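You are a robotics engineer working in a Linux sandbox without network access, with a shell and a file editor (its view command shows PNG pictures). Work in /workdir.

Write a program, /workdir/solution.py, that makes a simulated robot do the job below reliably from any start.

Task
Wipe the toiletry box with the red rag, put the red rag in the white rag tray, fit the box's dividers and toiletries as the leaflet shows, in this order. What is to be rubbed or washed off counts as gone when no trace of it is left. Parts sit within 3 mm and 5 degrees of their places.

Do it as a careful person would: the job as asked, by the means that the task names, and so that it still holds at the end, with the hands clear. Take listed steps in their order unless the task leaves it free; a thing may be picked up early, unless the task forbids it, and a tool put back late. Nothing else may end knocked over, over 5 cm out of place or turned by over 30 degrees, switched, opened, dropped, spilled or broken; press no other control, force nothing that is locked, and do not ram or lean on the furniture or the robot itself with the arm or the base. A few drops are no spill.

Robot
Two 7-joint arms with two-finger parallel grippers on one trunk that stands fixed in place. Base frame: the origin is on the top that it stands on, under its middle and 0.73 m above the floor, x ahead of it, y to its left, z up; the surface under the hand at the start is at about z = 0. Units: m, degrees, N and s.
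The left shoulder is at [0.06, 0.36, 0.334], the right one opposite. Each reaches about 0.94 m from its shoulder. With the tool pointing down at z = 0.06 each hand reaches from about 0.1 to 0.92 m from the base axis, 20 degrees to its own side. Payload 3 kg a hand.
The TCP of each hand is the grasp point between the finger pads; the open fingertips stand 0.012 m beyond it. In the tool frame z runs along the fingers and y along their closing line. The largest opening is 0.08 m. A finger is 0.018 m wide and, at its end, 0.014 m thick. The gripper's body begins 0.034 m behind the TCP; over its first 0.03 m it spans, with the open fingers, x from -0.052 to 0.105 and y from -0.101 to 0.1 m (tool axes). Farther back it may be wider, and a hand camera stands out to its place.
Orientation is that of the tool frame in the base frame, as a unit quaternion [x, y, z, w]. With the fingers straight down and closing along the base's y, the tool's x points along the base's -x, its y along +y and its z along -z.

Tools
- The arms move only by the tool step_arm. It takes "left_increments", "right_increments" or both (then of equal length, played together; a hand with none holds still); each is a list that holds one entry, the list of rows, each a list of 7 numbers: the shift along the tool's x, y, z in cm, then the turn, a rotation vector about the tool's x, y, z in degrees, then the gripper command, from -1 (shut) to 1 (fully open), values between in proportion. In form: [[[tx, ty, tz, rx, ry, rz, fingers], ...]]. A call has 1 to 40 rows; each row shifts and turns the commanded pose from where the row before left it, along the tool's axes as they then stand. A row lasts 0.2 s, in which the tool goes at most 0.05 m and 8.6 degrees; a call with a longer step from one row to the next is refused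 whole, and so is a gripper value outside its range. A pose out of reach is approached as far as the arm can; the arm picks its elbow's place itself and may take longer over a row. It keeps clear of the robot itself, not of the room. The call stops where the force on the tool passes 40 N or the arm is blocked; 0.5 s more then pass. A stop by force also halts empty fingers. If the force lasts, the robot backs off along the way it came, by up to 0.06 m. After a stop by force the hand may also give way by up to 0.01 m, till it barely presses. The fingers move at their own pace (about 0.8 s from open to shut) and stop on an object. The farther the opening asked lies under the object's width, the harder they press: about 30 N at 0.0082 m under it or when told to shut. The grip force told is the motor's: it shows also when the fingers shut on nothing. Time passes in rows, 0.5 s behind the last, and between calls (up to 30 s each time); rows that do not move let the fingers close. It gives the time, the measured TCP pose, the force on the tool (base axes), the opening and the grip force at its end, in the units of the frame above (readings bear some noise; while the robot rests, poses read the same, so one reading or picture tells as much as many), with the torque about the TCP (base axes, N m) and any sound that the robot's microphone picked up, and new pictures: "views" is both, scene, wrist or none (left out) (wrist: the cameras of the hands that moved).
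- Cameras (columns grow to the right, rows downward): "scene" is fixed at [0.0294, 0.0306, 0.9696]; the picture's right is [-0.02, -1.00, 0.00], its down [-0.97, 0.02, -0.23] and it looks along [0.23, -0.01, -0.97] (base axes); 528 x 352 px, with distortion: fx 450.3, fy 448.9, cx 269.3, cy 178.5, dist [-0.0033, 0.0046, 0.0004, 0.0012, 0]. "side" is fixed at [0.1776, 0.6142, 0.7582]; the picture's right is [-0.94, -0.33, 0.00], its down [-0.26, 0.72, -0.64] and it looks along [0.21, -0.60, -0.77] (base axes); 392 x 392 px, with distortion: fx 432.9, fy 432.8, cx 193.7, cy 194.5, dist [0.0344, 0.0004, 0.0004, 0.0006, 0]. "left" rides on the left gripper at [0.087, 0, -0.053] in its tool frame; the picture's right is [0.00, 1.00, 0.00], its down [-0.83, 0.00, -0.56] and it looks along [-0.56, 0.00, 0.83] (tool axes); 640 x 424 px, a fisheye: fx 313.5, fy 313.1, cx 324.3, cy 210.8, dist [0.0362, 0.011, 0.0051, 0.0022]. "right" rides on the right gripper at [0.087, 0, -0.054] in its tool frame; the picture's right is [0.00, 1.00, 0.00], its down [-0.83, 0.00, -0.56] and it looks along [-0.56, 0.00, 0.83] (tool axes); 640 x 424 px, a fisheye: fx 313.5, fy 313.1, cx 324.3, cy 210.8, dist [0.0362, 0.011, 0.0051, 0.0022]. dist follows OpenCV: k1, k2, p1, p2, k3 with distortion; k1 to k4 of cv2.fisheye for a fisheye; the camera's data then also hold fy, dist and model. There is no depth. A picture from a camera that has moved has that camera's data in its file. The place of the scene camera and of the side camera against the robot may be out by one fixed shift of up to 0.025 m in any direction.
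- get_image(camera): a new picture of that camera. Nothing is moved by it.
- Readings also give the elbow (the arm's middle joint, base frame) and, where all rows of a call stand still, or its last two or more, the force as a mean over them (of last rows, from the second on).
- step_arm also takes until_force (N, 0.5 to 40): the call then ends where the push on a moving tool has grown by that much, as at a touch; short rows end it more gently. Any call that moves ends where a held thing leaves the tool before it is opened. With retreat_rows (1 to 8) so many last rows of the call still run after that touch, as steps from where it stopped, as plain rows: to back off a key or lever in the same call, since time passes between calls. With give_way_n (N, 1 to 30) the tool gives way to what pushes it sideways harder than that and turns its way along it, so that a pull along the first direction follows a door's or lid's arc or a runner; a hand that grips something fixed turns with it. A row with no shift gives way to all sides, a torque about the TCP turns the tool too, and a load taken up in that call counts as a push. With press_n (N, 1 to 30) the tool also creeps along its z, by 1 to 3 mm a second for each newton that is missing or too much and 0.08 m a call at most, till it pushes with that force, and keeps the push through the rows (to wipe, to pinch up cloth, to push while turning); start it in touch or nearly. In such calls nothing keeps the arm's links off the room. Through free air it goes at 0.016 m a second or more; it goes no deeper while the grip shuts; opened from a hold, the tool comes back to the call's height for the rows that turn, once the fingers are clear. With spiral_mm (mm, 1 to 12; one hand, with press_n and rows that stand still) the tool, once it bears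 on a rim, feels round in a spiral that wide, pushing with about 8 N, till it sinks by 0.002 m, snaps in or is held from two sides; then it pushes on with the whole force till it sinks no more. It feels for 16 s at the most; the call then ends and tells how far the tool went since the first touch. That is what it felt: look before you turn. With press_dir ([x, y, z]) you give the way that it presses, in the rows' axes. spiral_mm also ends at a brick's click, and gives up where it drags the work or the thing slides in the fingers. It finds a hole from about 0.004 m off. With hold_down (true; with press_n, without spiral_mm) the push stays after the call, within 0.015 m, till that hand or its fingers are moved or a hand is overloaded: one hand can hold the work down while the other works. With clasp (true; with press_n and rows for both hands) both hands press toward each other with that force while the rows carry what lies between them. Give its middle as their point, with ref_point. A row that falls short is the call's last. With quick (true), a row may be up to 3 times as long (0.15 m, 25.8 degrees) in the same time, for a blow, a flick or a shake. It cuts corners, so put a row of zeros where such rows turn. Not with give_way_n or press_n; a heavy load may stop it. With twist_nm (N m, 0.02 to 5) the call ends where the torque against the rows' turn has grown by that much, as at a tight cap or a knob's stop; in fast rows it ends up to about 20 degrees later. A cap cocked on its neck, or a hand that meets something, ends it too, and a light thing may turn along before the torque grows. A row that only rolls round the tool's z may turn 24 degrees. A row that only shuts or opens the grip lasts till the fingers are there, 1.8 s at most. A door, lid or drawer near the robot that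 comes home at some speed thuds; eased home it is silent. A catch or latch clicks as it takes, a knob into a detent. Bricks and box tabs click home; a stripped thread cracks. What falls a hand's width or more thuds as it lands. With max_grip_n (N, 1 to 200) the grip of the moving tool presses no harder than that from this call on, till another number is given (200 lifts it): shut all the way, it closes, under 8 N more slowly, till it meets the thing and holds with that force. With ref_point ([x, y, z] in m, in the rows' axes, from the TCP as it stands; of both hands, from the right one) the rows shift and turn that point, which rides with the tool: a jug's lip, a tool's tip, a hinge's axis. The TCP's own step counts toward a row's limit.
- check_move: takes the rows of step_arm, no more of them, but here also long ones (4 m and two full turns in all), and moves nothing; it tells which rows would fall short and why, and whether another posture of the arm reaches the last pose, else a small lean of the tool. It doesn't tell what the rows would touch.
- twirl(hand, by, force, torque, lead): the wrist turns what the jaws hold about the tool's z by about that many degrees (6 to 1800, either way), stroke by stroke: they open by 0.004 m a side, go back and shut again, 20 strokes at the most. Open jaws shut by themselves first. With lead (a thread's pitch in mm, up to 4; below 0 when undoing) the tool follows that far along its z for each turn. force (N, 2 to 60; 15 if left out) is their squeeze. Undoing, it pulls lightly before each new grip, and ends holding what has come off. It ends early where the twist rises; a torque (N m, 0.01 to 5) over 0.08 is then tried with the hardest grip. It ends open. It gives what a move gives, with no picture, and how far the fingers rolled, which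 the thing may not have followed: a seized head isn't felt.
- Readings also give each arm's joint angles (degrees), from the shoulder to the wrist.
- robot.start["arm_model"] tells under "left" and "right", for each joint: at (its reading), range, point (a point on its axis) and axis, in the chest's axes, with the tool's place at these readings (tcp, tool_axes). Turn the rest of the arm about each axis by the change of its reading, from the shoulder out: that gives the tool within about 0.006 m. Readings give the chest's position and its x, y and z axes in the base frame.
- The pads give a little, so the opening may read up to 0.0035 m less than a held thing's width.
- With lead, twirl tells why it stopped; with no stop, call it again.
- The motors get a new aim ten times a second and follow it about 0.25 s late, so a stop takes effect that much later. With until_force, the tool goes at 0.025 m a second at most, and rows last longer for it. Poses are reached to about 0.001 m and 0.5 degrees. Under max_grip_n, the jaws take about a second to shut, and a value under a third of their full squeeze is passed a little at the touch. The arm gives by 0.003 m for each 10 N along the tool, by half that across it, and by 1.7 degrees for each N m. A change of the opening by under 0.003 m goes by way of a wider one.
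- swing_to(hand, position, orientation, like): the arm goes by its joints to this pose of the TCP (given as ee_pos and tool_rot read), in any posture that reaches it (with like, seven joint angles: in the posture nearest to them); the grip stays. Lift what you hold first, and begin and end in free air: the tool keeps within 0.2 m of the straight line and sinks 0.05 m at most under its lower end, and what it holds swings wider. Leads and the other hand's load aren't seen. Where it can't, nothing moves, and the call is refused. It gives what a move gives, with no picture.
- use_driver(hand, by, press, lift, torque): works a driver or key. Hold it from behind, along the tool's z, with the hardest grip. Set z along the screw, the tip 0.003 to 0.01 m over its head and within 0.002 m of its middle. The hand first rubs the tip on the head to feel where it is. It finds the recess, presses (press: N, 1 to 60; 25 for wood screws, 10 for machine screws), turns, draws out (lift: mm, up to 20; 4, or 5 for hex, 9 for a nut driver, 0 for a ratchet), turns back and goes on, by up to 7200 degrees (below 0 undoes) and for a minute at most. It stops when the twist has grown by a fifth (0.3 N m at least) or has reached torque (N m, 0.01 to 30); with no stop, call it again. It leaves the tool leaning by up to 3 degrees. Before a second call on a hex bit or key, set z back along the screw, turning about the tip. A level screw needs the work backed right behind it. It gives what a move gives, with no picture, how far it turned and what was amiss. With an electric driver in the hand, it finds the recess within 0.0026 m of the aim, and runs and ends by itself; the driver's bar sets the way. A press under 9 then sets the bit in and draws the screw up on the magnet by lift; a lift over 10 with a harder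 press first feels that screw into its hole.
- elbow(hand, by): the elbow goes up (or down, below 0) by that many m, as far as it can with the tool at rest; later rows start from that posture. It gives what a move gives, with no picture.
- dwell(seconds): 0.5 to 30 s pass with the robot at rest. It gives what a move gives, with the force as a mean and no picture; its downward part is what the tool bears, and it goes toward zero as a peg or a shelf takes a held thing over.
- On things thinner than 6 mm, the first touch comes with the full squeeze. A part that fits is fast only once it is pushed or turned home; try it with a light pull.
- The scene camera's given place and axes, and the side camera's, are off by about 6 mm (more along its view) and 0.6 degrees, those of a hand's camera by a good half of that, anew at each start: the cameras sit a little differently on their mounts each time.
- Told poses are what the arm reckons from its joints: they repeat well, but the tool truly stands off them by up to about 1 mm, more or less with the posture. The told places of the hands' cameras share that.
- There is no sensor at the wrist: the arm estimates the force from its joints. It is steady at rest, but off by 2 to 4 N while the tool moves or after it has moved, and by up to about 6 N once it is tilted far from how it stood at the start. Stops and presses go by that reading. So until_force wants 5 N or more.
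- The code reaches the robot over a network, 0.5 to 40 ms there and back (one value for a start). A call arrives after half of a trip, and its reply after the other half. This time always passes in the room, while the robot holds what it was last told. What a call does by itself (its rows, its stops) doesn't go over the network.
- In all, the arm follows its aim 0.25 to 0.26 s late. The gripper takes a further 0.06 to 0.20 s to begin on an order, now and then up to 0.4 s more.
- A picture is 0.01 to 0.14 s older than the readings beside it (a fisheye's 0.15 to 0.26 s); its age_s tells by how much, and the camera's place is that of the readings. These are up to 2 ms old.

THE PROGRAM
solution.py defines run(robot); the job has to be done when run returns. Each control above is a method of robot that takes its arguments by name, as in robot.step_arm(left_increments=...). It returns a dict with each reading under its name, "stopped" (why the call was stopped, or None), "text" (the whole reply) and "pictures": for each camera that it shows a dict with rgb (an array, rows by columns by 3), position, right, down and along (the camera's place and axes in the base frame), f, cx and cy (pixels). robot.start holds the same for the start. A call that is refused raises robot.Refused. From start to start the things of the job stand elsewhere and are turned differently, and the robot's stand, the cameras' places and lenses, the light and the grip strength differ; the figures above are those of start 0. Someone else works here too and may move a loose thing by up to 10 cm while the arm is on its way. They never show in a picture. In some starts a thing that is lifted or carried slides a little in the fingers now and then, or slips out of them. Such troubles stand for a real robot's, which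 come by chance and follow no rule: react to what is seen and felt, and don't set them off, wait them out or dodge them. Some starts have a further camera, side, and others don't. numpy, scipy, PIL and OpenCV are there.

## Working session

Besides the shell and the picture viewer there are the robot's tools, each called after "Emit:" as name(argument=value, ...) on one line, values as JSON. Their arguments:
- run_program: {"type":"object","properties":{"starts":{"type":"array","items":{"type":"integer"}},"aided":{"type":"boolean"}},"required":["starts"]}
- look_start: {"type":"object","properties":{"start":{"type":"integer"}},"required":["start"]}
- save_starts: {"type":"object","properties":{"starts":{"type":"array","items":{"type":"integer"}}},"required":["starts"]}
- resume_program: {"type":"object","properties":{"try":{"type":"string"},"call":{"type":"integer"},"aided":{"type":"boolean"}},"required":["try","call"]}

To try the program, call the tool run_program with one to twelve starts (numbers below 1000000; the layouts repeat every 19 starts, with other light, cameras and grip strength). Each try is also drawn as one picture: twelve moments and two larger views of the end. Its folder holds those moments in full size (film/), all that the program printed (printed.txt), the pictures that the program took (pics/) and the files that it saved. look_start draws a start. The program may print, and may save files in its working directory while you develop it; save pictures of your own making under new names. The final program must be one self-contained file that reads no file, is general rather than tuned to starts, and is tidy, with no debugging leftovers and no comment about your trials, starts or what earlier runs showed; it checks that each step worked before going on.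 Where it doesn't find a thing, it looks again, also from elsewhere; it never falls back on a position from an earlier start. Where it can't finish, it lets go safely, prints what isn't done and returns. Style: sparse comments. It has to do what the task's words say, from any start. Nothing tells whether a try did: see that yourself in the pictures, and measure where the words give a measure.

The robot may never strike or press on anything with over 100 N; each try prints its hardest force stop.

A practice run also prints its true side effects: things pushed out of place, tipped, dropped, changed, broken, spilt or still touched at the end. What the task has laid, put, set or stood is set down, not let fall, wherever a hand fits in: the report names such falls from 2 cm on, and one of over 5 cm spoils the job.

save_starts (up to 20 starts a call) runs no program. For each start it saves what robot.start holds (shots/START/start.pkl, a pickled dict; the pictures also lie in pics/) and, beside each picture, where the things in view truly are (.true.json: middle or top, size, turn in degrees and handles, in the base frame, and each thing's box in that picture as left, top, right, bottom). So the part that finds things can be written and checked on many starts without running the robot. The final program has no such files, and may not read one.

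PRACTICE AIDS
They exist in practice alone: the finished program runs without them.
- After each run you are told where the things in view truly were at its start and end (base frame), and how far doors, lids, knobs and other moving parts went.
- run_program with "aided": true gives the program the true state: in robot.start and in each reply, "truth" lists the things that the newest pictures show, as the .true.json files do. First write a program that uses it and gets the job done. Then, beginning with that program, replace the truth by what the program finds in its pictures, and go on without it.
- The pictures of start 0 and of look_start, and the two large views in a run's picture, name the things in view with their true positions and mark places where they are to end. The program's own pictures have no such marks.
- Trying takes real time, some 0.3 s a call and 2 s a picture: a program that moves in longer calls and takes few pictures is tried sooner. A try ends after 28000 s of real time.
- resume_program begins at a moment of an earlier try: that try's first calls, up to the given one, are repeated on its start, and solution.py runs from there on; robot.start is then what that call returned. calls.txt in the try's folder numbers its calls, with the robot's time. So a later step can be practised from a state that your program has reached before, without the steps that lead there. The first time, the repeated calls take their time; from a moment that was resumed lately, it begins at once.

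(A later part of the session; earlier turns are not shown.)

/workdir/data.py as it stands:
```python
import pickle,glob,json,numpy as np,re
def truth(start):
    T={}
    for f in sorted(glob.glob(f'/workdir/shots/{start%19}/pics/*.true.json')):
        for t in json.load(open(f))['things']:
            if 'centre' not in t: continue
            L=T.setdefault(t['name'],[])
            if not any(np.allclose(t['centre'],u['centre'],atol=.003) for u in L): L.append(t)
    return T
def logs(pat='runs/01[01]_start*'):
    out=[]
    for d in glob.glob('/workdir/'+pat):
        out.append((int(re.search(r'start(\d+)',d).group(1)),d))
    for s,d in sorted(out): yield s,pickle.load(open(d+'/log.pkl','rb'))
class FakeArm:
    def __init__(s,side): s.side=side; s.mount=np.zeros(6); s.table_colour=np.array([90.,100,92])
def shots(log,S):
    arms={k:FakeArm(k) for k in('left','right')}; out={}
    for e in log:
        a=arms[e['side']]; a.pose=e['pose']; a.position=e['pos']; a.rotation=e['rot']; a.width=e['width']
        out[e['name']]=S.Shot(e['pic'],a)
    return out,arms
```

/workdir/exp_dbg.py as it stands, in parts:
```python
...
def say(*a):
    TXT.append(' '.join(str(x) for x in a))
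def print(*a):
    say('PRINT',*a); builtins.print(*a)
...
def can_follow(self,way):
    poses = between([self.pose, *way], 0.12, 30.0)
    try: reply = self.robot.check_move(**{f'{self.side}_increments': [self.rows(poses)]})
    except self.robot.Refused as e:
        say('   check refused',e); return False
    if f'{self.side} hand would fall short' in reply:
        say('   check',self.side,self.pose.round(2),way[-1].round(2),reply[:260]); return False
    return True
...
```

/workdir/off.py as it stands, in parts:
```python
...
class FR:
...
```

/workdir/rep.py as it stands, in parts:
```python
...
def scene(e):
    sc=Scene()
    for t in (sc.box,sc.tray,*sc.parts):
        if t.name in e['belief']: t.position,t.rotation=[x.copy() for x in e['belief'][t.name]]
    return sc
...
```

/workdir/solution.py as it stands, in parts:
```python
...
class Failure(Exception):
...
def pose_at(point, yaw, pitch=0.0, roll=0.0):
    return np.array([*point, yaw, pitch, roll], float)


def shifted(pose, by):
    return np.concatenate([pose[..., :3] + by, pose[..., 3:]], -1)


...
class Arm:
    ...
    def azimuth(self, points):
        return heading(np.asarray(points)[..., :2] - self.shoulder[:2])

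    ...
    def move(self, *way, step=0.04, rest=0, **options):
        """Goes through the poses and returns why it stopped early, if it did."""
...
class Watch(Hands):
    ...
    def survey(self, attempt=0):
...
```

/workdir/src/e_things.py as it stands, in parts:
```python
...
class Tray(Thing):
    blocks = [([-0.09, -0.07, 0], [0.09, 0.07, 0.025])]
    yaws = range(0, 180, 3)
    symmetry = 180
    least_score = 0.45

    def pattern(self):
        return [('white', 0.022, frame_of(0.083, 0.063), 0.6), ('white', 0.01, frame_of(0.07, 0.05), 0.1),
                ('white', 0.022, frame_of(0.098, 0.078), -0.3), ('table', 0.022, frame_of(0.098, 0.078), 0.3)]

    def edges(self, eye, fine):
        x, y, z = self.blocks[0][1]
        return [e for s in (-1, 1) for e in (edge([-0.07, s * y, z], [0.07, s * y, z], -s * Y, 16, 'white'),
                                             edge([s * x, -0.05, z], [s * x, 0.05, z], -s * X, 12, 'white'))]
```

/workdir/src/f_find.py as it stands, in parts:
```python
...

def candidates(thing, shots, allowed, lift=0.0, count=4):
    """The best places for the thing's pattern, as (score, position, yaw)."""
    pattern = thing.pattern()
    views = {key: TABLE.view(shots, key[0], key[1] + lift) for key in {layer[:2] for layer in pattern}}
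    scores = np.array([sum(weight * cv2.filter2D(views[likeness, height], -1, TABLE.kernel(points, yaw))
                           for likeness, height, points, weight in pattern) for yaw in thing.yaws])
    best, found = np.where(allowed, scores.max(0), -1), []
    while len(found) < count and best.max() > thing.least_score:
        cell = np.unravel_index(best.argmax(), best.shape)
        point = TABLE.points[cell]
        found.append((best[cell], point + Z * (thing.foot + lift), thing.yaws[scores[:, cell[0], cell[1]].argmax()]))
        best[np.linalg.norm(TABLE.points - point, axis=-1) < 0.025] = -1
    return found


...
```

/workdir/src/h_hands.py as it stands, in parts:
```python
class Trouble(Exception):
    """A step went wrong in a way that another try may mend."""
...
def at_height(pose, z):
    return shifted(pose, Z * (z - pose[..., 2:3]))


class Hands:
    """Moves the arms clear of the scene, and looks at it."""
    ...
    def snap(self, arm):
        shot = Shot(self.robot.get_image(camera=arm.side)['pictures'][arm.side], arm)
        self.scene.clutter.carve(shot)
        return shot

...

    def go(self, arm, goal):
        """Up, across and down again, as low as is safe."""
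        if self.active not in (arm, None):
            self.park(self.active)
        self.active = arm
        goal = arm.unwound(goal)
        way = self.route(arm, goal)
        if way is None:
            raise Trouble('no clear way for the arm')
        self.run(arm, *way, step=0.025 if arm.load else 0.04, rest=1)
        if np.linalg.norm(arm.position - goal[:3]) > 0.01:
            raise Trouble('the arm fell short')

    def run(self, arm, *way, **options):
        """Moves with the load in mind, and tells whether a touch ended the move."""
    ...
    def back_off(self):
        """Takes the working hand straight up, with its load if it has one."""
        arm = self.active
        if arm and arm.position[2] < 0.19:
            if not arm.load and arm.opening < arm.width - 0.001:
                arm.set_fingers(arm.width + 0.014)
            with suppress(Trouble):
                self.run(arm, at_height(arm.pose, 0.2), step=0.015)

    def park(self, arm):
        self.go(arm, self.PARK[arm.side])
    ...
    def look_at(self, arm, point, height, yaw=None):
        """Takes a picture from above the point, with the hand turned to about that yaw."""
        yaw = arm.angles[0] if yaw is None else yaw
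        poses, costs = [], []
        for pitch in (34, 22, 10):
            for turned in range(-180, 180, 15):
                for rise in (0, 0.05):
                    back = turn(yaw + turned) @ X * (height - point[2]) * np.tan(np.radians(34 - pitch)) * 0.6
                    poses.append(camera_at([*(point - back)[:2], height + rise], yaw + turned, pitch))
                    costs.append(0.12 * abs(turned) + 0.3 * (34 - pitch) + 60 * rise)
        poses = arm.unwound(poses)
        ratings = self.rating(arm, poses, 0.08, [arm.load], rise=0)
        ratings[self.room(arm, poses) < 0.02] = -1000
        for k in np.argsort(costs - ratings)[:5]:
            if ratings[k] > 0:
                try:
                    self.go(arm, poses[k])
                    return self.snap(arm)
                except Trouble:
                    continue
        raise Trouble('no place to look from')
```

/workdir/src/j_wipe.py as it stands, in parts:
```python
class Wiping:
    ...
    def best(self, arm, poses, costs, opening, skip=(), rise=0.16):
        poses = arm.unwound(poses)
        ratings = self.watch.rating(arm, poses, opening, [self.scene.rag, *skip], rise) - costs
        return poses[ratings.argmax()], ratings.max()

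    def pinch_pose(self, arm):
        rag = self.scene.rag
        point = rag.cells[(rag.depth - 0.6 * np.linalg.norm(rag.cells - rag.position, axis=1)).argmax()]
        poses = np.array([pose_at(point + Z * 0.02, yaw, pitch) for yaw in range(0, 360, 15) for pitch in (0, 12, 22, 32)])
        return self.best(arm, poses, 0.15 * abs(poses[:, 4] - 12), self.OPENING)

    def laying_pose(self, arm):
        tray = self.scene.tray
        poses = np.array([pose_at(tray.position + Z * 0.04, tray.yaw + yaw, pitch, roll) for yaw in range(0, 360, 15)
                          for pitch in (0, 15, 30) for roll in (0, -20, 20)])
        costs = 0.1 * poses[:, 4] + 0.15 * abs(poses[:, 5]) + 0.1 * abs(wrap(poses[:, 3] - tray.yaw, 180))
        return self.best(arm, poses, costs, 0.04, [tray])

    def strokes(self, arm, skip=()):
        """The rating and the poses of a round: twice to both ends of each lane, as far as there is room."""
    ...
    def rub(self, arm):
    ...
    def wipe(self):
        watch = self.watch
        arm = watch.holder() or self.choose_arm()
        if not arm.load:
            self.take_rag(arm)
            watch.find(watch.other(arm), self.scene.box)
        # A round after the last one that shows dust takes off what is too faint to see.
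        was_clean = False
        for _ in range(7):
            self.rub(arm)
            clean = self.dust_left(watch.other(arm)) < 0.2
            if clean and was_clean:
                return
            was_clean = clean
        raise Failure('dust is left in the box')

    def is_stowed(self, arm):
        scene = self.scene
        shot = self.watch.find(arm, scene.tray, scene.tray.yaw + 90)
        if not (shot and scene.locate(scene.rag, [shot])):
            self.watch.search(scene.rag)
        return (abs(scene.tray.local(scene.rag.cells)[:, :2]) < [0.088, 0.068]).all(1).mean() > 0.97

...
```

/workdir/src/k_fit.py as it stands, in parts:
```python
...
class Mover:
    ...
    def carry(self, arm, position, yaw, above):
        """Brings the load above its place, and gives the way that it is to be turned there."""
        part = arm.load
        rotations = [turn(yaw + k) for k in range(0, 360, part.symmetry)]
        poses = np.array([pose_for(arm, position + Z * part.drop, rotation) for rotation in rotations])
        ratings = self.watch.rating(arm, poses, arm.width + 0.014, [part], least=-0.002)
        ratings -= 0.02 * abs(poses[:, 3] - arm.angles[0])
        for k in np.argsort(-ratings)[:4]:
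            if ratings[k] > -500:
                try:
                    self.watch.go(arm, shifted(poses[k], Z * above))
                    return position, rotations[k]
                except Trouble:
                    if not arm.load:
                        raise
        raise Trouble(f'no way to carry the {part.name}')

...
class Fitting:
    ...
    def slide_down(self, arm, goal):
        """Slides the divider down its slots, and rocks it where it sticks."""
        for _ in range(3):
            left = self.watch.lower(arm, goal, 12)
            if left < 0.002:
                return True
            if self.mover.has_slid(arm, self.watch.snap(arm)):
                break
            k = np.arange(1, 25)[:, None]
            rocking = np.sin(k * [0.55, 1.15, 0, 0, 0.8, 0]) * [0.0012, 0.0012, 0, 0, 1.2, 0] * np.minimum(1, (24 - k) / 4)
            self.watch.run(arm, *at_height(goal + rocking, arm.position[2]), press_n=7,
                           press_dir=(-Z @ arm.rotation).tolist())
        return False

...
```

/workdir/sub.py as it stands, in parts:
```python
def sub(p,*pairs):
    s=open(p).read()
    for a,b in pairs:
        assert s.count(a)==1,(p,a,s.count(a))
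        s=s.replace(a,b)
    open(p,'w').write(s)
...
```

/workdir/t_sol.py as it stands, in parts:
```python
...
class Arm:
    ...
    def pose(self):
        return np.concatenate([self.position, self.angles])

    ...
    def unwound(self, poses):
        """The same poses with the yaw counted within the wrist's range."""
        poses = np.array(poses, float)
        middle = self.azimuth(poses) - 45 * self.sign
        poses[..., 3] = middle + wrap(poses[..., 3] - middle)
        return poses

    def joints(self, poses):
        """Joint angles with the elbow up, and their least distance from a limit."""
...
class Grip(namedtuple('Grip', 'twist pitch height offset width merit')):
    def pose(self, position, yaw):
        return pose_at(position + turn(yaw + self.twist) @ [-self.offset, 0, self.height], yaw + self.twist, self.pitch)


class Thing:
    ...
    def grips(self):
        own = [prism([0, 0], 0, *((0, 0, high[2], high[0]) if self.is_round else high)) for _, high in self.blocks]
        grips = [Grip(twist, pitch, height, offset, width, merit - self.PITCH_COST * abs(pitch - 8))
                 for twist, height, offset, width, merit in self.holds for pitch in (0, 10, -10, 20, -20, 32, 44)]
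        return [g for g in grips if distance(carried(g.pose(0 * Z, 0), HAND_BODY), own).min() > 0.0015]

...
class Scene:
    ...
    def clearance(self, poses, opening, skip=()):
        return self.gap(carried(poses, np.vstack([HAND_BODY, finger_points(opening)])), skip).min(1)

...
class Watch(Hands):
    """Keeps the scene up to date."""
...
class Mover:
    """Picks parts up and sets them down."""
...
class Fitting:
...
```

```bash
cd /workdir; python3 - <<'E'
from sub import *
sub('src/e_things.py',
("""    blocks = [([-0.09, -0.07, 0], [0.09, 0.07, 0.025])]
""","""    L, W, RIM = 0.09, 0.07, 0.025
    blocks = [([-L, -W, 0], [L, W, 0.004]), ([-L, -W, 0], [L, 0.006 - W, RIM]), ([-L, W - 0.006, 0], [L, W, RIM]),
              ([-L, -W, 0], [0.006 - L, W, RIM]), ([L - 0.006, -W, 0], [L, W, RIM])]
"""),("x, y, z = self.blocks[0][1]","x, y, z = self.L, self.W, self.RIM"))
sub('src/f_find.py',("lift=0.0, count=4","lift=0.0, count=8"))
sub('src/j_wipe.py',
("point + Z * 0.02, yaw","point + Z * 0.023, yaw"),
("return self.best(arm, poses, costs, 0.04, [tray])","return self.best(arm, poses, costs, 0.04)"),
("pose_at(tray.position + Z * 0.04, tray.yaw","pose_at(tray.position + Z * 0.032, tray.yaw"),
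("""        was_clean = False
        for _ in range(7):
            self.rub(arm)
""","""        was_clean = False
        for _ in range(7):
            if was_clean and self.strokes(arm)[0] < -500:
                return
            self.rub(arm)
"""),
("< [0.088, 0.068]).all(1).mean() > 0.97","< [Tray.L, Tray.W]).all(1).mean() > 0.98"))
sub('src/k_fit.py',
("""            with suppress(Trouble):
                watch.go(arm, shifted(pose, Z * 0.1))
                break
""","""            if watch.reaches(arm, shifted(pose, Z * 0.1)):
                break
"""),
("""            if ratings[k] > -500:
                try:
                    self.watch.go(arm, shifted(poses[k], Z * above))
                    return position, rotations[k]
                except Trouble:
                    if not arm.load:
                        raise
""","""            if ratings[k] > -500 and self.watch.reaches(arm, shifted(poses[k], Z * above)):
                return position, rotations[k]
"""),
("""            if left < 0.002:
                return True
""","""            if left < 0.008:
                return True
"""))
sub('src/h_hands.py',
("""    def go(self, arm, goal):
        \"\"\"Up, across and down again, as low as is safe.\"\"\"
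""","""    def reaches(self, arm, goal):
        \"\"\"Goes up, across and down again, as low as is safe, if there is such a way.\"\"\"
"""),
("""        if way is None:
            raise Trouble('no clear way for the arm')
        self.run(arm, *way, step=0.025 if arm.load else 0.04, rest=1)
        if np.linalg.norm(arm.position - goal[:3]) > 0.01:
            raise Trouble('the arm fell short')
""","""        if way is not None:
            self.run(arm, *way, step=0.025 if arm.load else 0.04, rest=1)
        return way is not None and np.linalg.norm(arm.position - goal[:3]) < 0.01

    def go(self, arm, goal):
        if not self.reaches(arm, goal):
            raise Trouble('no clear way for the arm')
"""),
("""            if ratings[k] > 0:
                try:
                    self.go(arm, poses[k])
                    return self.snap(arm)
                except Trouble:
                    continue
""","""            if ratings[k] > 0 and self.reaches(arm, poses[k]):
                return self.snap(arm)
"""))
sub('exp_dbg.py',("hand would fall short' in reply:","hand would fall short' in reply['text']:"),("reply[:260])","reply['text'][:260])"))
E
cat >> exp_a.py <<'E'
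_check=Hands.check_load
def check_load(self,arm):
    load=arm.load
    try: _check(self,arm)
    except Trouble as e:
        if load is self.scene.rag: raise
        builtins.print(e,'t%.0f'%arm.state['clock'],np.round(arm.position*1e3)); say('FELL',load.name)
        where=arm.position*[1,1,0]; load.position=None
        arm.opening=0.08; arm.move(at_height(arm.pose,0.25))
        for k in (0,90,-90):
            try: self.look_at(arm,where,0.3,arm.azimuth(where)+k)
            except Trouble: pass
        self.survey()
        raise Failure('fell')
Hands.check_load=check_load
E
cat src/*.py exp_dbg.py exp_a.py > solution.py; python3 -c "import solution"; timeout 550 python3 off2.py 2>&1 | cut -c1-260
```

```text
1 8 wipe r [(12, 15, 14), (20, 18, 19)] | fir:l p10 h29 g4 | sec:l p10 h29 g16 | lon:l p10 h42 g40 | bal:r p44 h64 g25 | lot:r p10 h78 g33 | ton:l p44 h88 g12
2 13 wipe r [(21, 20, 16), (23, 21, 23)] | fir:r p10 h29 g4 | sec:l p10 h29 g4 | lon:l p0 h38 g13 | LOOK | NOSPOT balm | FAIL balm pot | lot:l p32 h78 g7 | ton:l p44 h88 g40
3 9 wipe r [(20, 21, 4), (21, 23, 15)] | fir:l p20 h33 g4 | sec:l p10 h29 g11 | LOOK | FAIL long divider | bal:l p10 h64 g22 | lot:l p10 h78 g4 | ton:l p44 h88 g30
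4 7 wipe r [(20, 19, -1000), (23, 17, 23)] | fir:l p10 h29 g4 | sec:r p10 h29 g4 | lon:r p10 h42 g34 | bal:r p0 h64 g40 | lot:r p32 h78 g19 | ton:l p44 h88 g8
5 8 wipe l [(20, 21, 23), (23, 18, 23)] | fir:l p10 h29 g4 | sec:l p10 h29 g16 | lon:l p0 h38 g20 | bal:l p-10 h64 g17 | lot:r p10 h78 g20 | ton:l p44 h88 g40
6 7 wipe r [(20, 21, -1000), (23, 15, 21)] | fir:r p0 h42 g5 | sec:r p0 h42 g5 | lon:r p0 h38 g13 | bal:l p32 h64 g21 | lot:r p10 h78 g40 | ton:l p10 h120 g4
8 13 wipe r [(21, 21, 21), (23, 23, 23)] | fir:l p0 h42 g5 | sec:l p0 h42 g5 | lon:l p0 h38 g27 | LOOK | NOSPOT balm | FAIL balm pot | lot:l p0 h78 g19 | ton:l p44 h88 g21
9 7 wipe r [(20, 21, 11), (23, 18, 23)] | fir:r p10 h29 g4 | sec:r p10 h29 g4 | lon:l p0 h38 g40 | bal:r p10 h64 g16 | lot:l p10 h78 g22 | ton:r p44 h88 g30
10 7 wipe r [(12, 21, 18), (18, 18, 23)] | fir:l p10 h29 g4 | sec:r p10 h29 g4 | lon:r p0 h38 g37 | bal:l p20 h64 g31 | lot:r p10 h78 g40 | ton:r p20 h106 g11
11 8 wipe r [(-1000, 21, 20), (20, 23, 22)] | fir:l p10 h29 g4 | sec:l p10 h29 g16 | lon:l p0 h38 g13 | bal:r p10 h64 g23 | lot:l p44 h78 g19 | ton:r p32 h120 g15
13 8 wipe r [(21, 19, -1000), (23, 21, 20)] | fir:r p10 h29 g4 | sec:r p10 h29 g16 | lon:l p0 h38 g30 | bal:l p-10 h64 g19 | lot:l p-20 h78 g12 | ton:r p44 h88 g38
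14 7 wipe l [(20, 18, 21), (22, 21, 19)] | fir:l p10 h29 g4 | sec:l p10 h29 g16 | lon:l p0 h38 g40 | bal:l p-10 h64 g17 | lot:l p32 h78 g23 | ton:l p44 h88 g25
16 13 wipe l [(15, 20, 19), (16, 23, 21)] | fir:r p20 h33 g3 | sec:r p10 h29 g4 | lon:l p0 h38 g17 | LOOK | NOSPOT balm | FAIL balm pot | lot:r p10 h78 g30 | ton:l p44 h88 g18
17 7 wipe r [(17, 19, -1000), (22, 18, 23)] | fir:r p10 h29 g4 | sec:r p10 h29 g4 | lon:l p10 h42 g35 | bal:r p10 h64 g29 | lot:l p10 h78 g29 | ton:l p44 h88 g19
18 8 wipe l [(20, 21, 22), (23, 18, 23)] | fir:l p10 h29 g4 | sec:l p10 h29 g16 | lon:l p0 h38 g22 | bal:l p10 h64 g18 | lot:l p0 h78 g18 | ton:l p44 h88 g29
```

```bash
cd /workdir; cat > t3.py <<'E'
from off import *
W=pickle.load(open('v/scenes.pkl','rb'))
for s in (5,8):
  sc=W[s]; w=Watch(FR(s)); w.scene=sc; m=Mover(w); f=Fitting(w,m)
  print(sc.long.drop, sc.shorts[0].position, sc.shorts[0].yaw)
  p=sc.shorts[0]
  for g in p.grips():
    if g.offset==0 and g.pitch in (0,10,20):
      for a in w.arms:
        P=a.unwound([g.pose(p.position,p.yaw+k) for k in (0,180)])
        print(s,a.side,g.pitch,g.height,a.joints(P)[1].round(),(1e3*sc.clearance(P,.024,[p])).round(1),end=' | ')
      print()
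E
python3 t3.py | tail -14
```

```text
5 left 20 0.042 [42. 16.] [4.9 4.9] | 5 right 20 0.042 [30.  9.] [4.9 4.9] | 
0.005 [ 0.353 -0.178  0.008] 10.036008805261142
8 left 0 0.029 [27. 27.] [-4.4 -4.4] | 8 right 0 0.029 [0. 0.] [-4.4 -4.4] | 
8 left 10 0.029 [34. 25.] [-3.3 -3.6] | 8 right 10 0.029 [ 15. -16.] [-3.3 -3.6] | 
8 left 20 0.029 [43. 27.] [-2.  -3.9] | 8 right 20 0.029 [ 22. -25.] [-2.  -3.9] | 
8 left 0 0.033 [28. 28.] [-4. -4.] | 8 right 0 0.033 [1. 1.] [-4. -4.] | 
8 left 10 0.033 [34. 25.] [-0.7 -3.6] | 8 right 10 0.033 [ 16. -15.] [-0.7 -3.6] | 
8 left 20 0.033 [43. 27.] [-0.5 -3.9] | 8 right 20 0.033 [ 22. -24.] [-0.5 -3.9] | 
8 left 0 0.038 [28. 28.] [1. 1.] | 8 right 0 0.038 [2. 2.] [1. 1.] | 
8 left 10 0.038 [35. 26.] [ 1.1 -3.3] | 8 right 10 0.038 [ 16. -14.] [ 1.1 -3.3] | 
8 left 20 0.038 [44. 28.] [ 0.2 -3.6] | 8 right 20 0.038 [ 22. -22.] [ 0.2 -3.6] | 
8 left 0 0.042 [29. 29.] [5. 5.] | 8 right 0 0.042 [3. 3.] [5. 5.] | 
8 left 10 0.042 [35. 26.] [1.3 0.7] | 8 right 10 0.042 [ 15. -13.] [1.3 0.7] | 
8 left 20 0.042 [44. 28.] [ 0.2 -2.7] | 8 right 20 0.042 [ 22. -21.] [ 0.2 -2.7] | 
```

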